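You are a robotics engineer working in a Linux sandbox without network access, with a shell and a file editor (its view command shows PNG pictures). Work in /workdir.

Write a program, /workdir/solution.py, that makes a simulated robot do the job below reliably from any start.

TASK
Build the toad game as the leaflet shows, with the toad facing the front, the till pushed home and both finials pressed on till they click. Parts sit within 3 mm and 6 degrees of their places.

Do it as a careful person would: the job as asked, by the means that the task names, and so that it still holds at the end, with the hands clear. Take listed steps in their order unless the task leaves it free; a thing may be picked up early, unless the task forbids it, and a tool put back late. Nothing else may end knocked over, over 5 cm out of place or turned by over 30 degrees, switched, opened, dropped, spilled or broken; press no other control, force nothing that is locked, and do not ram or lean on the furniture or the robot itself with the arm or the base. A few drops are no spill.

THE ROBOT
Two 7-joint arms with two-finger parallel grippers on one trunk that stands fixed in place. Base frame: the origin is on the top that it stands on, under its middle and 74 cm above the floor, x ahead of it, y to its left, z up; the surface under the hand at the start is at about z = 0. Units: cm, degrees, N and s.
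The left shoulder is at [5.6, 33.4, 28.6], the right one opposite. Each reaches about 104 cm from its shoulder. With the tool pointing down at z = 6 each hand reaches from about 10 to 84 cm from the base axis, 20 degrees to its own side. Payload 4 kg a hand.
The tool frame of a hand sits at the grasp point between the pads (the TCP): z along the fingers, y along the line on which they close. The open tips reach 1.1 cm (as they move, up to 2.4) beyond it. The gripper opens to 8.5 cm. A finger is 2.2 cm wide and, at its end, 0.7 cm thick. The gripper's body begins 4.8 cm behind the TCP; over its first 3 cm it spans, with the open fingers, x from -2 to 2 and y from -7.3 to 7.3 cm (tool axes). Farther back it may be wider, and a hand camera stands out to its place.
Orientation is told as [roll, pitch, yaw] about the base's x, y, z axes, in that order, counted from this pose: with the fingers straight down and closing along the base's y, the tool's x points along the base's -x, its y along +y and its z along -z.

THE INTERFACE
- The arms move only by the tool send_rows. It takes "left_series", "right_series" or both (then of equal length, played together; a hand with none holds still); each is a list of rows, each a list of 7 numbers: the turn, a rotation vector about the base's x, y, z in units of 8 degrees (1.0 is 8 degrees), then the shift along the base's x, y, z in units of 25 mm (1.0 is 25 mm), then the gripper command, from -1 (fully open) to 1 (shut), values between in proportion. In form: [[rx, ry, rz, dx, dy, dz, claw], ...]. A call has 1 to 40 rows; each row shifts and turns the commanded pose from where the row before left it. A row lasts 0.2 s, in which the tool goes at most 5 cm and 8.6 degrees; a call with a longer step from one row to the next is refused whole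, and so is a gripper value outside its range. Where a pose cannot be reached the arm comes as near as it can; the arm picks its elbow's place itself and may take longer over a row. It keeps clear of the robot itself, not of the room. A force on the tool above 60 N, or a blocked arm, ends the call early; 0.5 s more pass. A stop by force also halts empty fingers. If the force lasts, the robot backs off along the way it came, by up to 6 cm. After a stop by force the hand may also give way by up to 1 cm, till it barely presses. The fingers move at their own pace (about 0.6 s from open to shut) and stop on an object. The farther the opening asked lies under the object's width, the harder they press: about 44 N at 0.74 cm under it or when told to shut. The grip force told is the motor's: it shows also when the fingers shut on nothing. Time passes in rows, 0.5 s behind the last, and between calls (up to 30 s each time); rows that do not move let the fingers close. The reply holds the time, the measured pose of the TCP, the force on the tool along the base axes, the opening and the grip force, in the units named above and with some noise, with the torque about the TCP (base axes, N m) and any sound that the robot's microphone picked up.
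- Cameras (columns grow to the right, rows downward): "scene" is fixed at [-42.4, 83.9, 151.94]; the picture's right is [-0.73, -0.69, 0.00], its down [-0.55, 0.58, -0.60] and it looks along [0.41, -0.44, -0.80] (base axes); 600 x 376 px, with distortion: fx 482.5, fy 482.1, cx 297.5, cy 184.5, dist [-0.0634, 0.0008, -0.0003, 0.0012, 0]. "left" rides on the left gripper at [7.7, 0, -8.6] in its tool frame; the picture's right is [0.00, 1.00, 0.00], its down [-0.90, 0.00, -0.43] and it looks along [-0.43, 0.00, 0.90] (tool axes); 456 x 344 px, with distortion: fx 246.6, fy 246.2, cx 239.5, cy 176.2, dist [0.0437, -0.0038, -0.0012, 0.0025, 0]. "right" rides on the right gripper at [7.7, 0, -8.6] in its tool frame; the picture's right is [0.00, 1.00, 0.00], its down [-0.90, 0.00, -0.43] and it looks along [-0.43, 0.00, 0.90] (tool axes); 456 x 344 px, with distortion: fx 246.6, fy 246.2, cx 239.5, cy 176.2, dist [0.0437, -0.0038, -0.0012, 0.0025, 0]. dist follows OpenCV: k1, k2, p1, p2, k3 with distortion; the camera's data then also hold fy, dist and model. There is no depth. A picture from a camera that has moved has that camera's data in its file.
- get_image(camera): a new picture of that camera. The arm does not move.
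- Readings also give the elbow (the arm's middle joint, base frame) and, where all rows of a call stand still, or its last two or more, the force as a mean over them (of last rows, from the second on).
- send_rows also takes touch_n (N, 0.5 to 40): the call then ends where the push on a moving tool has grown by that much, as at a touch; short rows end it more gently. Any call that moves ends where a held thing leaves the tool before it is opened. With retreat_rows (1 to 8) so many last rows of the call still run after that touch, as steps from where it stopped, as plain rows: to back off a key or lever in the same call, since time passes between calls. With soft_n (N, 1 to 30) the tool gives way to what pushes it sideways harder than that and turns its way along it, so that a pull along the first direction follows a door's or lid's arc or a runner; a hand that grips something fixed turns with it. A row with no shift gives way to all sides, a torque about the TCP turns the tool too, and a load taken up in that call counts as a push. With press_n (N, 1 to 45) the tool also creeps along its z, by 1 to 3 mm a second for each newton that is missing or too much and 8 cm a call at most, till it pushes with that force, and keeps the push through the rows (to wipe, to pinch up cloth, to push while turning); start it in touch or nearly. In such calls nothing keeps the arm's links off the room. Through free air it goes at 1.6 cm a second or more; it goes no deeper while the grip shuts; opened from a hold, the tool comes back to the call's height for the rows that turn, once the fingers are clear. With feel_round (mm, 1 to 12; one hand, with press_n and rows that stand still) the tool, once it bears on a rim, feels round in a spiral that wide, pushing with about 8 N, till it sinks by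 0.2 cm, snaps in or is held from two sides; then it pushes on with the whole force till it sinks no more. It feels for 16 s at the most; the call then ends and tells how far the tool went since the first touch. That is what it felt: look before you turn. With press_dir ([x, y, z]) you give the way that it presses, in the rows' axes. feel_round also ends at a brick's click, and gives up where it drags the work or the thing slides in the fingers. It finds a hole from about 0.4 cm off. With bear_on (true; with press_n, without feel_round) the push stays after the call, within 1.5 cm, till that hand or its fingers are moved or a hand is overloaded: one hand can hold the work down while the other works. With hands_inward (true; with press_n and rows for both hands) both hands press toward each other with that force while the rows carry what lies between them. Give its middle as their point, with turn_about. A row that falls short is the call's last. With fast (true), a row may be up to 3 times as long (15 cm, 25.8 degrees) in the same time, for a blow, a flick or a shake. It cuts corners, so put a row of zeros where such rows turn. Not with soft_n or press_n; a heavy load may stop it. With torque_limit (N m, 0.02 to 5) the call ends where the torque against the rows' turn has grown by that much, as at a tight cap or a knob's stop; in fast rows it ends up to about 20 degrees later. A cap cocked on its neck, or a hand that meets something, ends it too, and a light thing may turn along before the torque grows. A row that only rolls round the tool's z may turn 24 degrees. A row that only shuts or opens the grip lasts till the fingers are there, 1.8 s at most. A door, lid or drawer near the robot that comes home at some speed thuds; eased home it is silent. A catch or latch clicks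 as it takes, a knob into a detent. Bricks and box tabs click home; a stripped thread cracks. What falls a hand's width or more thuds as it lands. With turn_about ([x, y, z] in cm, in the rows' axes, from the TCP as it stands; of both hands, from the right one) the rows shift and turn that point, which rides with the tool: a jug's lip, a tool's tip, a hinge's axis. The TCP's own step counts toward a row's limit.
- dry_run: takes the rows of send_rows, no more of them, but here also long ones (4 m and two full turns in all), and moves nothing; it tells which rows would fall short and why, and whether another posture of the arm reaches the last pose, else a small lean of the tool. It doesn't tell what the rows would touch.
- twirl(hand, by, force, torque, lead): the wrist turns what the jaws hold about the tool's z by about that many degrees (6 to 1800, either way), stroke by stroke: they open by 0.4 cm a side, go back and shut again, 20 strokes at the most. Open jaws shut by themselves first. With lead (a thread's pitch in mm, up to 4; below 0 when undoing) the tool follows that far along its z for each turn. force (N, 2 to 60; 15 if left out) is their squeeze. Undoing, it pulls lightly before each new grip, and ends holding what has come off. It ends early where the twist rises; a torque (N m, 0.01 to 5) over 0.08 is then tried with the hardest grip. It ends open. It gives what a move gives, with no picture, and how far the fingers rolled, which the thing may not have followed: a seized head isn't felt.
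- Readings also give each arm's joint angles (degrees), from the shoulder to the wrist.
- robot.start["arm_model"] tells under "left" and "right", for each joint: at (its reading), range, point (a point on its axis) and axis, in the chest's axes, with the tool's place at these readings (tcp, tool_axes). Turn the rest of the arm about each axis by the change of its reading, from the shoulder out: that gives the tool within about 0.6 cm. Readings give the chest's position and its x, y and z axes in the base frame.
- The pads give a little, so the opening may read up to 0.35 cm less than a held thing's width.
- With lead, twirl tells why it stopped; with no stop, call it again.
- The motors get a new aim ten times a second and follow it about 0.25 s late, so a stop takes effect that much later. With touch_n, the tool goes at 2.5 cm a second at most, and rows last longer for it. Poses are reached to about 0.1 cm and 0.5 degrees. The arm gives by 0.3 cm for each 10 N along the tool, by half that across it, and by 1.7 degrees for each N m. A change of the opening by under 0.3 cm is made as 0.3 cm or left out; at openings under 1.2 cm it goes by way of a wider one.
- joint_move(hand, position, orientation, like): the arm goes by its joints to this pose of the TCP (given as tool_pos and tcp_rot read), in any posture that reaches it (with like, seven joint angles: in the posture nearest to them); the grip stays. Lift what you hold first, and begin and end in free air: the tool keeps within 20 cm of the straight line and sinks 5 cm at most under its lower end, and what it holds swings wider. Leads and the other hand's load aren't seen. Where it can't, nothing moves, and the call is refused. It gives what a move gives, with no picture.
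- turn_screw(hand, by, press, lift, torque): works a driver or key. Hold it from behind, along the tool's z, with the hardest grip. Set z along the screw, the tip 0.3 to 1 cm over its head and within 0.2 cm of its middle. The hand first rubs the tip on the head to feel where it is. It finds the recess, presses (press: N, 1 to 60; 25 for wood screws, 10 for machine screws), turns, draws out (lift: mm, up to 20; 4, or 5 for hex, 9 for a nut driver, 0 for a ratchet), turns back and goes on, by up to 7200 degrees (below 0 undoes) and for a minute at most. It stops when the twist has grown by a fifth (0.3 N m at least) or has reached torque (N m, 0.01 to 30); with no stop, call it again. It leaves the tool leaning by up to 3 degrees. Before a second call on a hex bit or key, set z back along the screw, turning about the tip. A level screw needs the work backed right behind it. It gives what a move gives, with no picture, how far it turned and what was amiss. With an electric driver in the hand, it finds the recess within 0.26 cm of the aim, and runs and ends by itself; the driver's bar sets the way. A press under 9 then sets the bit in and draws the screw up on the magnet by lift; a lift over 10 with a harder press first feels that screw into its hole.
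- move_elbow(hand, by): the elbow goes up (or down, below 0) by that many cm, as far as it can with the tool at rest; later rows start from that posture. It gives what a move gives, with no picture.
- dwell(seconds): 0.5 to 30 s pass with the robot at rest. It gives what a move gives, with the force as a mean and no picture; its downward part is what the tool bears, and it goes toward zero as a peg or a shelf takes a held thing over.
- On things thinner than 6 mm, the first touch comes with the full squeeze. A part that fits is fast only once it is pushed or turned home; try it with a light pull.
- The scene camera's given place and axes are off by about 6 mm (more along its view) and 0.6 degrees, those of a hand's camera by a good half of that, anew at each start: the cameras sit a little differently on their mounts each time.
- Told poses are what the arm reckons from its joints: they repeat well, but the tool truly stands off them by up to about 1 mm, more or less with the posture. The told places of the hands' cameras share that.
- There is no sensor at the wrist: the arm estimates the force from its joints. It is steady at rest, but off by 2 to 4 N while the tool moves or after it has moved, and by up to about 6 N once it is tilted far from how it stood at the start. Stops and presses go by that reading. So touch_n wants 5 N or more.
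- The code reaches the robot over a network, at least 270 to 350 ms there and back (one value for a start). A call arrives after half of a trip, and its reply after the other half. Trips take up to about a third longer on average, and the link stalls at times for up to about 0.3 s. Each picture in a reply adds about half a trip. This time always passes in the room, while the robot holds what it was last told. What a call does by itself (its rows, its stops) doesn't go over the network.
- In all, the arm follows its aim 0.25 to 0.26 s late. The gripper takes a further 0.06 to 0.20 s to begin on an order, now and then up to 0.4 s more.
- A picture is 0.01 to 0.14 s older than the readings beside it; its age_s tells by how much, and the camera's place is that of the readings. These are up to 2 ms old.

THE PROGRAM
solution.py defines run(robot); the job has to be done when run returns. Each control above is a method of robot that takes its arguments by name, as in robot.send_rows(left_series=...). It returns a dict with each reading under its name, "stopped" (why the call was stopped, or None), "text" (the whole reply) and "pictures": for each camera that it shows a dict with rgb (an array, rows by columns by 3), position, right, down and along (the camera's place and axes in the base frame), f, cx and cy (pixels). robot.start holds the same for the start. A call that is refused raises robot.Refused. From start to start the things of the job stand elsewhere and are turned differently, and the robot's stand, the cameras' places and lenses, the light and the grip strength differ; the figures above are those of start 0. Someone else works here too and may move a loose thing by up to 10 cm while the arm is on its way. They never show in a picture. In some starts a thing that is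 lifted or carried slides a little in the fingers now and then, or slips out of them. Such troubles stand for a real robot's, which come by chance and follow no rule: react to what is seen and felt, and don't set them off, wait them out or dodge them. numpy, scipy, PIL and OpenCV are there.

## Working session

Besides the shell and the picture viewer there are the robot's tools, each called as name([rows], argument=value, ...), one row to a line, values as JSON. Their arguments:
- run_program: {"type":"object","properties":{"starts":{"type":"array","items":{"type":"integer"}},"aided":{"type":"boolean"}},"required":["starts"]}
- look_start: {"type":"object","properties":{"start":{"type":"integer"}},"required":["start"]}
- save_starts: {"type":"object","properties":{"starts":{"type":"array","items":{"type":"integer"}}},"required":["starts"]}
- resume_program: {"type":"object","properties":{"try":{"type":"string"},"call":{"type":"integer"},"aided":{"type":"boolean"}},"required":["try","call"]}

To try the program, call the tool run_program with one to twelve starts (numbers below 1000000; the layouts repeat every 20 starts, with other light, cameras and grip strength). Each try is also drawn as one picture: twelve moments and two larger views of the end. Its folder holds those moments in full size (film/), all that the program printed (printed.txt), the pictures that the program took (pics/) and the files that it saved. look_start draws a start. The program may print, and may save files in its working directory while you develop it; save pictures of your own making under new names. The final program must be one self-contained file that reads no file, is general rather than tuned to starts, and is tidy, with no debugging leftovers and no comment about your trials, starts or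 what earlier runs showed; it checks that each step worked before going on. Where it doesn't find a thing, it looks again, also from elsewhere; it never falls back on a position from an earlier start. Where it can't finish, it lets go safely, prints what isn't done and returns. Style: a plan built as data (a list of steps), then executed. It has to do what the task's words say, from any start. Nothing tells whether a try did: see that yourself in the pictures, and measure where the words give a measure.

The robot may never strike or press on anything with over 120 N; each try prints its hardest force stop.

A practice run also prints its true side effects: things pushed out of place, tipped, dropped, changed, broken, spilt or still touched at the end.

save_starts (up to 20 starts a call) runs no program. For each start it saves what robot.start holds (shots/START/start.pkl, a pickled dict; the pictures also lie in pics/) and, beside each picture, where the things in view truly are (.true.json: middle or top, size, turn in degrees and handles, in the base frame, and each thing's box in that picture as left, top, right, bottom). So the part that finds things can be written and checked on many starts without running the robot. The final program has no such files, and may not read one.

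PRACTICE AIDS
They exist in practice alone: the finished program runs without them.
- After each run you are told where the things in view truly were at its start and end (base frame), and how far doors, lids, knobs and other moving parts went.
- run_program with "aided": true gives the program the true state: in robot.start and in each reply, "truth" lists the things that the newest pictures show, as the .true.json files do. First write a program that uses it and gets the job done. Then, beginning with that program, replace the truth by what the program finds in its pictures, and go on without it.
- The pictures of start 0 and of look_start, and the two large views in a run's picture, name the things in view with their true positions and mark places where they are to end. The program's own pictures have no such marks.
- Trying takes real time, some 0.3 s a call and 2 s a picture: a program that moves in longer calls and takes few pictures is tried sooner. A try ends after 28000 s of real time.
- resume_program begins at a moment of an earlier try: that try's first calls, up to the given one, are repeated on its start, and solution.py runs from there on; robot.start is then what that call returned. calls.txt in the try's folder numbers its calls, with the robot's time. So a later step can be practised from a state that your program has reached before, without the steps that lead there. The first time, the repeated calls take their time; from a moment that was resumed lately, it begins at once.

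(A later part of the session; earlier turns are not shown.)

run_program(starts=[180,181,183,184,187,188,190,192,194,195,197,199], aided=true)

```text
start 180: the program ran to its end; ended at 1280 s after 582 calls; force stops 0; side effects: none; picture: runs/028_start180/film.png
truly, at the start (base frame, cm): toad game cabinet middle [30.1, 14.0, 7.9], turned 175.0 degrees; back wall middle [34.0, 44.5, 5.0], turned 0.0 degrees; side wall middle [34.0, 39.0, 4.6], turned 0.0 degrees; side wall middle [34.0, 33.5, 4.6], turned 0.0 degrees; brass toad middle [35.9, -7.6, 3.5], turned 39.0 degrees; brass mill middle [42.5, -6.0, 1.9], turned -90.0 degrees; brass bridge middle [36.7, -13.2, 2.7], turned 0.0 degrees; brass bridge middle [36.7, -18.4, 2.7], turned 0.0 degrees; score till middle [26.4, -11.4, 2.3], turned 179.0 degrees; brass finial middle [43.0, -14.5, 2.4], turned -90.0 degrees; brass finial middle [43.0, -19.0, 2.4], turned -90.0 degrees; toad game leaflet middle [58.9, -12.5, 13.3], turned -88.0 degrees; brass parts board middle [34.5, -12.0, 1.0], turned -90.0 degrees; wall board rack middle [34.0, 39.0, 1.1], turned -90.0 degrees
truly, at the end (base frame, cm): toad game cabinet middle [30.1, 14.0, 7.9], turned 175.0 degrees; back wall middle [29.4, 6.1, 11.2], turned -5.0 degrees; side wall middle [20.3, 14.9, 10.8], turned -95.0 degrees; side wall middle [40.0, 13.0, 10.8], turned -95.0 degrees; brass toad middle [29.9, 11.6, 9.1], turned 175.0 degrees; brass mill middle [30.6, 18.6, 8.8], turned 175.0 degrees; brass bridge middle [24.6, 18.7, 8.3], turned 175.0 degrees; brass bridge middle [36.5, 17.7, 8.3], turned 175.0 degrees; score till middle [30.7, 21.3, 2.9], turned 175.0 degrees; brass finial middle [19.6, 7.0, 16.6],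 turned -120.0 degrees; brass finial middle [39.3, 5.2, 16.6], turned 19.0 degrees; wall board rack middle [34.0, 39.0, 1.1], turned -90.0 degrees
225 left bridge: dev drop
753 left finial: dev drop
888 right finial: a part isn't where it was seen
998 right finial: dev drop
1280 The toad game is built.

start 181: the program ran to its end; ended at 913 s after 447 calls; force stops 0; side effects: none; picture: runs/028_start181/film.png
truly, at the start (base frame, cm): toad game cabinet middle [37.2, 11.1, 7.9], turned 4.0 degrees; back wall middle [34.0, 39.5, 5.0], turned 0.0 degrees; side wall middle [34.0, 34.0, 4.6], turned 0.0 degrees; side wall middle [34.0, 28.5, 4.6], turned 0.0 degrees; brass toad middle [36.6, -10.9, 3.5], turned -86.0 degrees; brass mill middle [43.0, -10.5, 1.9], turned -86.0 degrees; brass bridge middle [37.7, -18.1, 2.7], turned 4.0 degrees; brass bridge middle [38.1, -23.3, 2.7], turned 4.0 degrees; score till middle [29.0, -17.5, 2.3], turned -86.0 degrees; brass finial middle [44.1, -18.9, 2.4], turned -86.0 degrees; brass finial middle [44.4, -23.4, 2.4], turned -86.0 degrees; toad game leaflet middle [60.9, -22.7, 13.3], turned -90.0 degrees; brass parts board middle [35.5, -17.0, 1.0], turned -86.0 degrees; wall board rack middle [34.0, 34.0, 1.1], turned -90.0 degrees
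truly, at the end (base frame, cm): toad game cabinet middle [37.2, 11.1, 7.9], turned 3.0 degrees; back wall middle [36.8, 19.0, 11.2], turned 3.0 degrees; side wall middle [47.0, 11.8, 10.8], turned 93.0 degrees; side wall middle [27.3, 10.6, 10.8], turned 93.0 degrees; brass toad middle [37.1, 13.6, 9.1], turned 4.0 degrees; brass mill middle [37.4, 6.5, 8.8], turned 2.0 degrees; brass bridge middle [31.5, 6.6, 8.3], turned -177.0 degrees; brass bridge middle [43.4, 7.3, 8.3], turned 3.0 degrees; score till middle [37.7, 3.8, 2.9], turned 3.0 degrees; brass finial middle [26.8, 18.4, 16.6], turned -169.0 degrees; brass finial middle [46.6, 19.6, 16.6], turned -169.0 degrees; wall board rack middle [34.0, 33.9, 1.1], turned -90.0 degrees
199 mill: dev drop
913 The toad game is built.

start 183: the program ran to its end; ended at 882 s after 440 calls; force stops 0; side effects: none; picture: runs/028_start183/film.png
truly, at the start (base frame, cm): toad game cabinet middle [37.0, 8.6, 7.9], turned -15.0 degrees; back wall middle [34.0, 39.5, 5.0], turned 0.0 degrees; side wall middle [34.0, 34.0, 4.6], turned 0.0 degrees; side wall middle [34.0, 28.5, 4.6], turned 0.0 degrees; brass toad middle [36.1, -11.0, 3.5], turned -90.0 degrees; brass mill middle [42.5, -11.0, 1.9], turned -90.0 degrees; brass bridge middle [36.7, -18.2, 2.7], turned 0.0 degrees; brass bridge middle [35.2, -25.5, 2.7], turned -11.0 degrees; score till middle [25.9, -15.6, 2.3], turned 102.0 degrees; brass finial middle [41.8, -18.1, 1.9], turned -98.0 degrees; brass finial middle [43.0, -24.0, 2.4], turned -90.0 degrees; toad game leaflet middle [59.9, -27.3, 13.3], turned -90.0 degrees; brass parts board middle [34.5, -17.0, 1.0], turned -90.0 degrees; wall board rack middle [34.0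, 34.0, 1.1], turned -90.0 degrees
truly, at the end (base frame, cm): toad game cabinet middle [37.0, 8.6, 7.9], turned -15.0 degrees; back wall middle [39.1, 16.2, 11.2], turned -15.0 degrees; side wall middle [46.5, 6.1, 10.8], turned 75.0 degrees; side wall middle [27.4, 11.3, 10.8], turned 75.0 degrees; brass toad middle [37.6, 11.0, 9.1], turned -16.0 degrees; brass mill middle [35.7, 4.2, 8.8], turned 164.0 degrees; brass bridge middle [30.0, 6.2, 8.3], turned 165.0 degrees; brass bridge middle [41.6, 3.0, 8.3], turned -15.0 degrees; score till middle [35.0, 1.6, 2.9], turned -15.0 degrees; brass finial middle [48.6, 13.6, 16.6], turned 85.0 degrees; brass finial middle [29.5, 18.9, 16.6], turned 5.0 degrees; wall board rack middle [34.0, 34.0, 1.1], turned -90.0 degrees; toad game leaflet middle [59.9, -27.3, 13.3], turned -90.0 degrees
115 toad: dev drop
882 The toad game is built.

start 184: the program ran to its end; ended at 744 s after 394 calls; force stops 0; side effects: none; picture: runs/028_start184/film.png
truly, at the start (base frame, cm): toad game cabinet middle [29.3, 4.8, 7.9], turned 173.0 degrees; back wall middle [34.0, 34.5, 5.0], turned 0.0 degrees; side wall middle [34.0, 29.0, 4.6], turned 0.0 degrees; side wall middle [34.0, 23.5, 4.6], turned 0.0 degrees; brass toad middle [36.9, -15.6, 3.5], turned -89.0 degrees; brass mill middle [43.3, -15.4, 1.9], turned -89.0 degrees; brass bridge middle [37.7, -22.8, 2.7], turned 1.0 degrees; brass bridge middle [37.8, -28.0, 2.7], turned 1.0 degrees; score till middle [29.0, -21.8, 2.3], turned -89.0 degrees; brass finial middle [44.0, -23.9, 2.4], turned -89.0 degrees; brass finial middle [44.1, -28.4, 2.4], turned -89.0 degrees; toad game leaflet middle [59.6, -22.7, 13.3], turned -91.0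 degrees; brass parts board middle [35.5, -21.6, 1.0], turned -89.0 degrees; wall board rack middle [34.0, 29.0, 1.1], turned -90.0 degrees
truly, at the end (base frame, cm): toad game cabinet middle [29.3, 4.7, 7.9], turned 173.0 degrees; back wall middle [28.3, -3.1, 11.2], turned 173.0 degrees; side wall middle [19.5, 5.9, 10.8], turned -97.0 degrees; side wall middle [39.1, 3.5, 10.8], turned -97.0 degrees; brass toad middle [29.0, 2.4, 9.1], turned 173.0 degrees; brass mill middle [29.8, 9.3, 8.8], turned -6.0 degrees; brass bridge middle [35.8, 8.2, 8.3], turned -7.0 degrees; brass bridge middle [23.8, 9.7, 8.3], turned 173.0 degrees; score till middle [30.2, 12.0, 2.9], turned 173.0 degrees; brass finial middle [38.1, -4.3, 16.6], turned -174.0 degrees; brass finial middle [18.5, -1.9, 16.6], turned -96.0 degrees; wall board rack middle [34.0, 29.1, 1.1], turned -90.0 degrees
743 The toad game is built.

start 187: the program ran to its end; ended at 2120 s after 816 calls; force stops 0; side effects: none; picture: runs/028_start187/film.png
truly, at the start (base frame, cm): toad game cabinet middle [33.1, 4.6, 7.9], turned -153.0 degrees; back wall middle [34.0, 34.5, 5.0], turned 0.0 degrees; side wall middle [34.0, 29.0, 4.6], turned 0.0 degrees; side wall middle [34.0, 23.5, 4.6], turned 0.0 degrees; brass toad middle [36.1, -16.0, 3.5], turned -90.0 degrees; brass mill middle [42.5, -16.0, 1.9], turned -90.0 degrees; brass bridge middle [29.4, -30.1, 2.7], turned 176.0 degrees; brass bridge middle [36.5, -22.6, 2.7], turned -130.0 degrees; score till middle [28.0, -22.0, 2.3], turned -90.0 degrees; brass finial middle [43.8, -21.5, 1.9], turned 26.0 degrees; brass finial middle [43.0, -29.0, 2.4], turned -90.0 degrees; toad game leaflet middle [60.9,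 -30.2, 13.3], turned -86.0 degrees; brass parts board middle [34.5, -22.0, 1.0], turned -90.0 degrees; wall board rack middle [34.0, 29.0, 1.1], turned -90.0 degrees
truly, at the end (base frame, cm): toad game cabinet middle [33.1, 4.6, 7.9], turned -153.0 degrees; back wall middle [36.8, -2.4, 11.2], turned 27.0 degrees; side wall middle [24.4, 0.1, 10.8], turned -63.0 degrees; side wall middle [42.0, 9.1, 10.8], turned -63.0 degrees; brass toad middle [34.3, 2.5, 9.1], turned -153.0 degrees; brass mill middle [31.1, 8.7, 8.8], turned 26.0 degrees; brass bridge middle [36.5, 11.1, 8.3], turned 27.0 degrees; brass bridge middle [25.9, 5.7, 8.3], turned -153.0 degrees; score till middle [28.0, -22.0, 2.3], turned -90.0 degrees; brass finial middle [45.6, 2.1, 16.6], turned -178.0 degrees; brass finial middle [39.1, 6.1, 7.8], turned -154.0 degrees; wall board rack middle [34.0, 28.9, 1.1], turned -90.0 degrees; toad game leaflet middle [60.9, -30.2, 13.3], turned -86.0 degrees
255 left bridge: dev drop
368 right bridge: the bridge slipped out of the fingers
443 right bridge: the fingers didn't get hold of the bridge
930 left finial: dev drop
1228 right finial: dev drop
1293 right finial: the fingers didn't get hold of the finial
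1353 right finial: the fingers didn't get hold of the finial
1419 right finial: the fingers didn't get hold of the finial
1506 right finial: the fingers didn't get hold of the finial
1581 right finial: the fingers didn't get hold of the finial
1656 right finial: the fingers didn't get hold of the finial
1747 right finial: the fingers didn't get hold of the finial
1812 right finial: the fingers didn't get hold of the finial
1883 right finial: the fingers didn't get hold of the finial
1968 right finial: the fingers didn't get hold of the finial
2056 right finial: the fingers didn't get hold of the finial
2115 right finial: the fingers didn't get hold of the finial
2120 Giving up: no progress with the right finial. Not done: right finial, till.

start 188: the program ran to its end; ended at 874 s after 450 calls; force stops 0; side effects: none; picture: runs/028_start188/film.png
truly, at the start (base frame, cm): toad game cabinet middle [31.3, 6.6, 7.9], turned -93.0 degrees; back wall middle [34.0, 34.5, 5.0], turned 0.0 degrees; side wall middle [34.0, 29.0, 4.6], turned 0.0 degrees; side wall middle [34.0, 23.5, 4.6], turned 0.0 degrees; brass toad middle [35.4, -16.9, 3.5], turned -91.0 degrees; brass mill middle [41.8, -17.0, 1.9], turned -91.0 degrees; brass bridge middle [35.9, -24.1, 2.7], turned -1.0 degrees; brass bridge middle [35.8, -29.3, 2.7], turned -1.0 degrees; score till middle [27.2, -22.7, 2.3], turned -91.0 degrees; brass finial middle [42.2, -25.5, 2.4], turned -91.0 degrees; brass finial middle [42.1, -30.0, 2.4], turned -91.0 degrees; toad game leaflet middle [60.2, -30.5, 13.3], turned -95.0 degrees; wall board rack middle [34.0, 29.0, 1.1], turned -90.0 degrees; brass parts board middle [33.7, -22.8, 1.0], turned -91.0 degrees
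truly, at the end (base frame, cm): toad game cabinet middle [31.3, 6.6, 7.9], turned -93.0 degrees; back wall middle [39.2, 6.2, 11.2], turned 87.0 degrees; side wall middle [30.8, -3.2, 10.8], turned -3.0 degrees; side wall middle [31.9, 16.5, 10.8], turned -3.0 degrees; brass toad middle [33.7, 6.5, 9.1], turned -93.0 degrees; brass mill middle [26.7, 6.9, 8.8], turned 86.0 degrees; brass bridge middle [26.7, 0.8, 8.3], turned -93.0 degrees; brass bridge middle [27.4, 12.9, 8.3], turned -93.0 degrees; score till middle [24.0, 7.1, 2.9], turned -93.0 degrees; brass finial middle [39.7, 16.1, 16.6], turned -4.0 degrees; brass finial middle [38.6, -3.7, 16.6], turned -12.0 degrees; wall board rack middle [34.0, 28.9, 1.1], turned -90.0 degrees; toad game leaflet middle [60.2, -30.5, 13.3], turned -95.0 degrees; brass parts board middle [33.7, -22.8, 1.0], turned -91.0 degrees
226 left bridge: dev drop
874 The toad game is built.

start 190: the program ran to its end; ended at 1244 s after 567 calls; force stops 0; side effects: none; picture: runs/028_start190/film.png
truly, at the start (base frame, cm): toad game cabinet middle [31.1, -0.6, 7.9], turned 174.0 degrees; back wall middle [34.0, 29.5, 5.0], turned 0.0 degrees; side wall middle [34.0, 24.0, 4.6], turned 0.0 degrees; side wall middle [34.0, 18.5, 4.6], turned 0.0 degrees; brass toad middle [35.4, -22.6, 3.5], turned -82.0 degrees; brass mill middle [41.8, -21.7, 1.9], turned -82.0 degrees; brass bridge middle [37.0, -29.6, 2.7], turned 8.0 degrees; brass bridge middle [37.7, -34.8, 2.7], turned 8.0 degrees; score till middle [28.2, -29.6, 2.3], turned -82.0 degrees; brass finial middle [43.4, -30.1, 2.4], turned -82.0 degrees; brass finial middle [44.0, -34.5, 2.4], turned -82.0 degrees; brass parts board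 middle [34.7, -28.7, 1.0], turned -82.0 degrees; toad game leaflet middle [60.7, -28.8, 13.3], turned -91.0 degrees
truly, at the end (base frame, cm): toad game cabinet middle [31.1, -0.6, 7.9], turned 174.0 degrees; back wall middle [30.2, -8.5, 11.2], turned 174.0 degrees; side wall middle [21.3, 0.4, 10.8], turned -96.0 degrees; side wall middle [40.9, -1.7, 10.8], turned -96.0 degrees; brass toad middle [30.9, -3.0, 9.1], turned 174.0 degrees; brass mill middle [31.6, 3.9, 8.8], turned 174.0 degrees; brass bridge middle [37.5, 2.9, 8.3], turned 174.0 degrees; brass bridge middle [25.6, 4.2, 8.3], turned 174.0 degrees; brass finial middle [40.1, -9.5, 16.6], turned -175.0 degrees; brass parts board middle [34.7, -28.7, 1.0], turned -82.0 degrees; wall board rack middle [34.0, 24.0, 1.1], turned -90.0 degrees; toad game leaflet middle [60.7, -28.8, 13.3], turned -92.0 degrees
208 mill: dev drop
439 right bridge: the bridge slipped out of the fingers
480 right bridge: the fingers didn't get hold of the bridge
524 right bridge: the fingers didn't get hold of the bridge
1243 The toad game is built.

start 192: the program ran to its end; ended at 2011 s after 807 calls; force stops 0; side effects: none; picture: runs/028_start192/film.png
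truly, at the start (base frame, cm): toad game cabinet middle [21.8, -0.2, 7.9], turned -92.0 degrees; back wall middle [29.0, 29.5, 5.0], turned 0.0 degrees; side wall middle [29.0, 24.0, 4.6], turned 0.0 degrees; side wall middle [29.0, 18.5, 4.6], turned 0.0 degrees; brass toad middle [31.9, -21.4, 3.5], turned -96.0 degrees; brass mill middle [38.2, -22.0, 1.9], turned -96.0 degrees; brass bridge middle [31.8, -28.6, 2.7], turned -6.0 degrees; brass bridge middle [31.2, -33.8, 2.7], turned -6.0 degrees; score till middle [23.2, -26.5, 2.3], turned -96.0 degrees; brass finial middle [37.3, -27.0, 1.9], turned 132.0 degrees; brass finial middle [38.9, -32.1, 1.9], turned -11.0 degrees; toad game leaflet middle [56.4, -31.3, 13.3], turned -92.0 degrees; brass parts board middle [29.7, -27.2, 1.0], turned -96.0 degrees
truly, at the end (base frame, cm): toad game cabinet middle [21.6, -0.2, 7.9], turned -93.0 degrees; back wall middle [29.5, -0.5, 11.2], turned 87.0 degrees; side wall middle [21.1, -10.0, 10.8], turned -3.0 degrees; side wall middle [22.1, 9.7, 10.8], turned -3.0 degrees; brass toad middle [23.9, -0.2, 9.1], turned -93.0 degrees; brass mill middle [17.0, 0.2, 8.8], turned 87.0 degrees; brass bridge middle [17.7, 6.1, 8.3], turned 87.0 degrees; brass bridge middle [17.1, -5.9, 8.3], turned 87.0 degrees; score till middle [23.2, -26.5, 2.3], turned -96.0 degrees; brass finial middle [29.0, -10.5, 16.8], turned -175.0 degrees; brass finial middle [30.0, 9.3, 16.6], turned 46.0 degrees; toad game leaflet middle [57.2, -31.2, 13.3], turned -93.0 degrees; brass parts board middle [29.7, -27.2, 1.0], turned -96.0 degrees; wall board rack middle [29.0, 24.0, 1.1], turned -90.0 degrees
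153 toad: dev drop
250 toad: the toad slipped out of the fingers
992 left finial: the finial slipped out of the fingers
1241 right finial: the fingers didn't get hold of the finial
1289 right finial: a part isn't where it was seen
1342 right finial: a part isn't where it was seen
1408 right finial: a part isn't where it was seen
1481 right finial: the fingers didn't get hold of the finial
1525 right finial: a part isn't where it was seen
1590 right finial: a part isn't where it was seen
1745 right finial: dev drop
1815 right finial: the finial slipped out of the fingers
1933 right finial: the fingers didn't get hold of the finial
2011 Giving up: no progress with the right finial. Not done: right finial, till.

start 194: the program ran to its end; ended at 1324 s after 624 calls; force stops 0; side effects: none; picture: runs/028_start194/film.png
truly, at the start (base frame, cm): toad game cabinet middle [30.7, -1.0, 7.9], turned -167.0 degrees; back wall middle [29.0, 29.5, 5.0], turned 0.0 degrees; side wall middle [29.0, 24.0, 4.6], turned 0.0 degrees; side wall middle [29.0, 18.5, 4.6], turned 0.0 degrees; brass toad middle [31.9, -21.1, 3.5], turned -88.0 degrees; brass mill middle [38.3, -20.9, 1.9], turned -88.0 degrees; brass bridge middle [32.7, -28.3, 2.7], turned 2.0 degrees; brass bridge middle [32.9, -33.5, 2.7], turned 2.0 degrees; score till middle [24.0, -27.3, 2.3], turned -88.0 degrees; brass finial middle [39.1, -29.4, 2.4], turned -88.0 degrees; brass finial middle [39.2, -33.9, 2.4], turned -88.0 degrees; toad game leaflet middle [55.6, -27.2, 13.3], turned -91.0 degrees; brass parts board middle [30.5, -27.1, 1.0], turned -88.0 degrees
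truly, at the end (base frame, cm): toad game cabinet middle [30.7, -1.0, 7.9], turned -167.0 degrees; back wall middle [32.6, -8.7, 11.2], turned 13.0 degrees; side wall middle [21.1, -3.4, 10.8], turned -77.0 degrees; side wall middle [40.4, 1.2, 10.8], turned -77.0 degrees; brass toad middle [31.2, -3.3, 9.1], turned -167.0 degrees; brass mill middle [29.6, 3.5, 8.8], turned 14.0 degrees; brass bridge middle [23.9, 1.7, 8.3], turned -167.0 degrees; brass bridge middle [35.6, 4.4, 8.3], turned -167.0 degrees; score till middle [29.0, 6.1, 2.9], turned -167.0 degrees; brass finial middle [22.9, -11.0, 16.6], turned 37.0 degrees; brass finial middle [42.2, -6.4, 16.6], turned -57.0 degrees; toad game leaflet middle [55.6, -27.2, 13.3], turned -91.0 degrees; brass parts board middle [30.5, -27.1, 1.0], turned -88.0 degrees; wall board rack middle [29.0, 24.0, 1.1], turned -90.0 degrees
243 left bridge: dev drop
437 right bridge: the right bridge won't go in
826 left finial: dev drop
1015 right finial: dev drop
1324 The toad game is built.

start 195: the program ran to its end; ended at 1248 s after 587 calls; force stops 0; side effects: none; picture: runs/028_start195/film.png
truly, at the start (base frame, cm): toad game cabinet middle [32.2, 4.3, 7.9], turned -21.0 degrees; back wall middle [34.0, 34.5, 5.0], turned 0.0 degrees; side wall middle [34.0, 29.0, 4.6], turned 0.0 degrees; side wall middle [34.0, 23.5, 4.6], turned 0.0 degrees; brass toad middle [36.9, -17.3, 3.5], turned -90.0 degrees; brass mill middle [43.3, -17.4, 1.9], turned -90.0 degrees; brass bridge middle [37.4, -24.5, 2.7], turned 0.0 degrees; brass bridge middle [37.4, -29.7, 2.7], turned 0.0 degrees; score till middle [26.9, -24.3, 2.3], turned 10.0 degrees; brass finial middle [43.7, -25.9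, 2.4], turned -90.0 degrees; brass finial middle [44.8, -32.0, 2.1], turned -80.0 degrees; toad game leaflet middle [60.1, -27.4, 13.3], turned -96.0 degrees; brass parts board middle [35.2, -23.3, 1.0], turned -90.0 degrees; wall board rack middle [34.0, 29.0, 1.1], turned -90.0 degrees
truly, at the end (base frame, cm): toad game cabinet middle [32.2, 4.3, 7.9], turned -21.0 degrees; back wall middle [35.1, 11.6, 11.2], turned -21.0 degrees; side wall middle [41.5, 0.8, 10.8], turned 69.0 degrees; side wall middle [23.0, 7.9, 10.8], turned 69.0 degrees; brass toad middle [33.1, 6.6, 9.1], turned -21.0 degrees; brass mill middle [30.5, 0.1, 8.8], turned -20.0 degrees; brass bridge middle [25.1, 2.5, 8.3], turned 159.0 degrees; brass bridge middle [36.4, -1.8, 8.3], turned -21.0 degrees; score till middle [29.6, -2.5, 2.9], turned -21.0 degrees; brass finial middle [25.8, 15.2, 16.6], turned 150.0 degrees; brass finial middle [44.3, 8.2, 16.6], turned -161.0 degrees; wall board rack middle [34.0, 28.9, 1.1], turned -90.0 degrees; toad game leaflet middle [60.1, -27.4, 13.3], turned -96.0 degrees; brass parts board middle [35.2, -23.4, 1.0], turned -90.0 degrees
142 toad: dev drop
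673 left finial: dev drop
934 right finial: the finial slipped out of the fingers
1248 The toad game is built.

start 197: the program ran to its end; ended at 1386 s after 616 calls; force stops 0; side effects: none; picture: runs/028_start197/film.png
truly, at the start (base frame, cm): toad game cabinet middle [30.8, -1.7, 7.9], turned -96.0 degrees; back wall middle [34.0, 29.5, 5.0], turned 0.0 degrees; side wall middle [34.0, 24.0, 4.6], turned 0.0 degrees; side wall middle [34.0, 18.5, 4.6], turned 0.0 degrees; brass toad middle [36.1, -21.0, 3.5], turned -90.0 degrees; brass mill middle [42.5, -21.0, 1.9], turned -90.0 degrees; brass bridge middle [38.2, -27.3, 2.7], turned -6.0 degrees; brass bridge middle [36.7, -33.4, 2.7], turned 0.0 degrees; score till middle [28.0, -27.0, 2.3], turned -90.0 degrees; brass finial middle [43.0, -29.5, 2.4], turned -90.0 degrees; brass finial middle [43.0, -34.0, 2.4], turned -90.0 degrees; toad game leaflet middle [58.8, -36.7, 13.3], turned -91.0 degrees; brass parts board middle [34.5, -27.0, 1.0], turned -90.0 degrees; wall board rack middle [34.0, 24.0, 1.1], turned -90.0 degrees
truly, at the end (base frame, cm): toad game cabinet middle [30.8, -1.7, 7.9], turned -95.0 degrees; back wall middle [38.6, -2.3, 11.2], turned 85.0 degrees; side wall middle [29.9, -11.5, 10.8], turned -5.0 degrees; side wall middle [31.8, 8.2, 10.8], turned -6.0 degrees; brass toad middle [33.1, -1.8, 9.1], turned -96.0 degrees; brass mill middle [26.2, -1.2, 8.8], turned -95.0 degrees; brass bridge middle [26.1, -7.3, 8.3], turned -96.0 degrees; brass bridge middle [27.2, 4.7, 8.3], turned -95.0 degrees; score till middle [23.5, -0.9, 2.9], turned -95.0 degrees; brass finial middle [37.7, -12.3, 16.6], turned -120.0 degrees; toad game leaflet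 middle [58.8, -36.7, 13.3], turned -91.0 degrees; brass parts board middle [34.5, -27.1, 1.0], turned -90.0 degrees; wall board rack middle [34.0, 24.1, 1.1], turned -90.0 degrees
253 left bridge: dev drop
382 right bridge: the fingers didn't get hold of the bridge
949 right finial: the finial slipped out of the fingers
1065 right finial: dev drop
1386 The toad game is built.

start 199: the program ran to its end; ended at 1942 s after 800 calls; force stops 0; side effects: none; picture: runs/028_start199/film.png
truly, at the start (base frame, cm): toad game cabinet middle [25.5, -5.5, 7.9], turned -116.0 degrees; back wall middle [34.0, 24.5, 5.0], turned 0.0 degrees; side wall middle [34.0, 19.0, 4.6], turned 0.0 degrees; side wall middle [34.0, 13.5, 4.6], turned 0.0 degrees; brass toad middle [37.0, -26.2, 3.5], turned -92.0 degrees; brass mill middle [43.4, -26.5, 1.9], turned -92.0 degrees; brass bridge middle [37.3, -33.4, 2.7], turned -2.0 degrees; brass bridge middle [37.4, -36.8, 2.7], turned -7.0 degrees; score till middle [28.7, -31.9, 2.3], turned -92.0 degrees; brass finial middle [42.8, -32.9, 1.9], turned -84.0 degrees; brass finial middle [43.0, -50.0, 1.1], turned -60.0 degrees; toad game leaflet middle [60.0, -31.6, 13.3], turned -90.0 degrees; brass parts board middle [35.2, -32.1, 1.0], turned -92.0 degrees; wall board rack middle [34.0, 19.0, 1.1], turned -90.0 degrees
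truly, at the end (base frame, cm): toad game cabinet middle [25.6, -5.5, 7.9], turned -116.0 degrees; back wall middle [32.6, -9.0, 11.2], turned 64.0 degrees; side wall middle [21.2, -14.5, 10.8], turned -26.0 degrees; side wall middle [30.0, 3.3, 10.8], turned -27.0 degrees; brass toad middle [27.7, -6.6, 9.1], turned -116.0 degrees; brass mill middle [21.4, -3.5, 8.8], turned 65.0 degrees; brass bridge middle [24.5, 1.7, 8.3], turned 64.0 degrees; brass bridge middle [19.2, -9.0, 8.3], turned 64.0 degrees; score till middle [19.0, -2.3, 2.9], turned -116.0 degrees; brass finial middle [28.3, -17.9, 16.6], turned 179.0 degrees; brass finial middle [37.0, -0.2, 16.6], turned -24.0 degrees; brass parts board middle [35.2, -32.1, 1.0], turned -92.0 degrees; toad game leaflet middle [60.0, -31.6, 13.3], turned -90.0 degrees
164 toad: dev drop
803 left finial: dev drop
1037 right finial: dev drop
1124 right finial: the fingers didn't get hold of the finial
1159 right finial: the part can't be reached
1273 right finial: a part isn't where it was seen
1584 till: the cabinet isn't where it was
1621 till: the cabinet isn't where it was
1658 till: the cabinet isn't where it was
1686 till: the cabinet isn't where it was
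1724 till: the cabinet isn't where it was
1753 till: the cabinet isn't where it was
1790 till: the cabinet isn't where it was
1941 The toad game is built.
```

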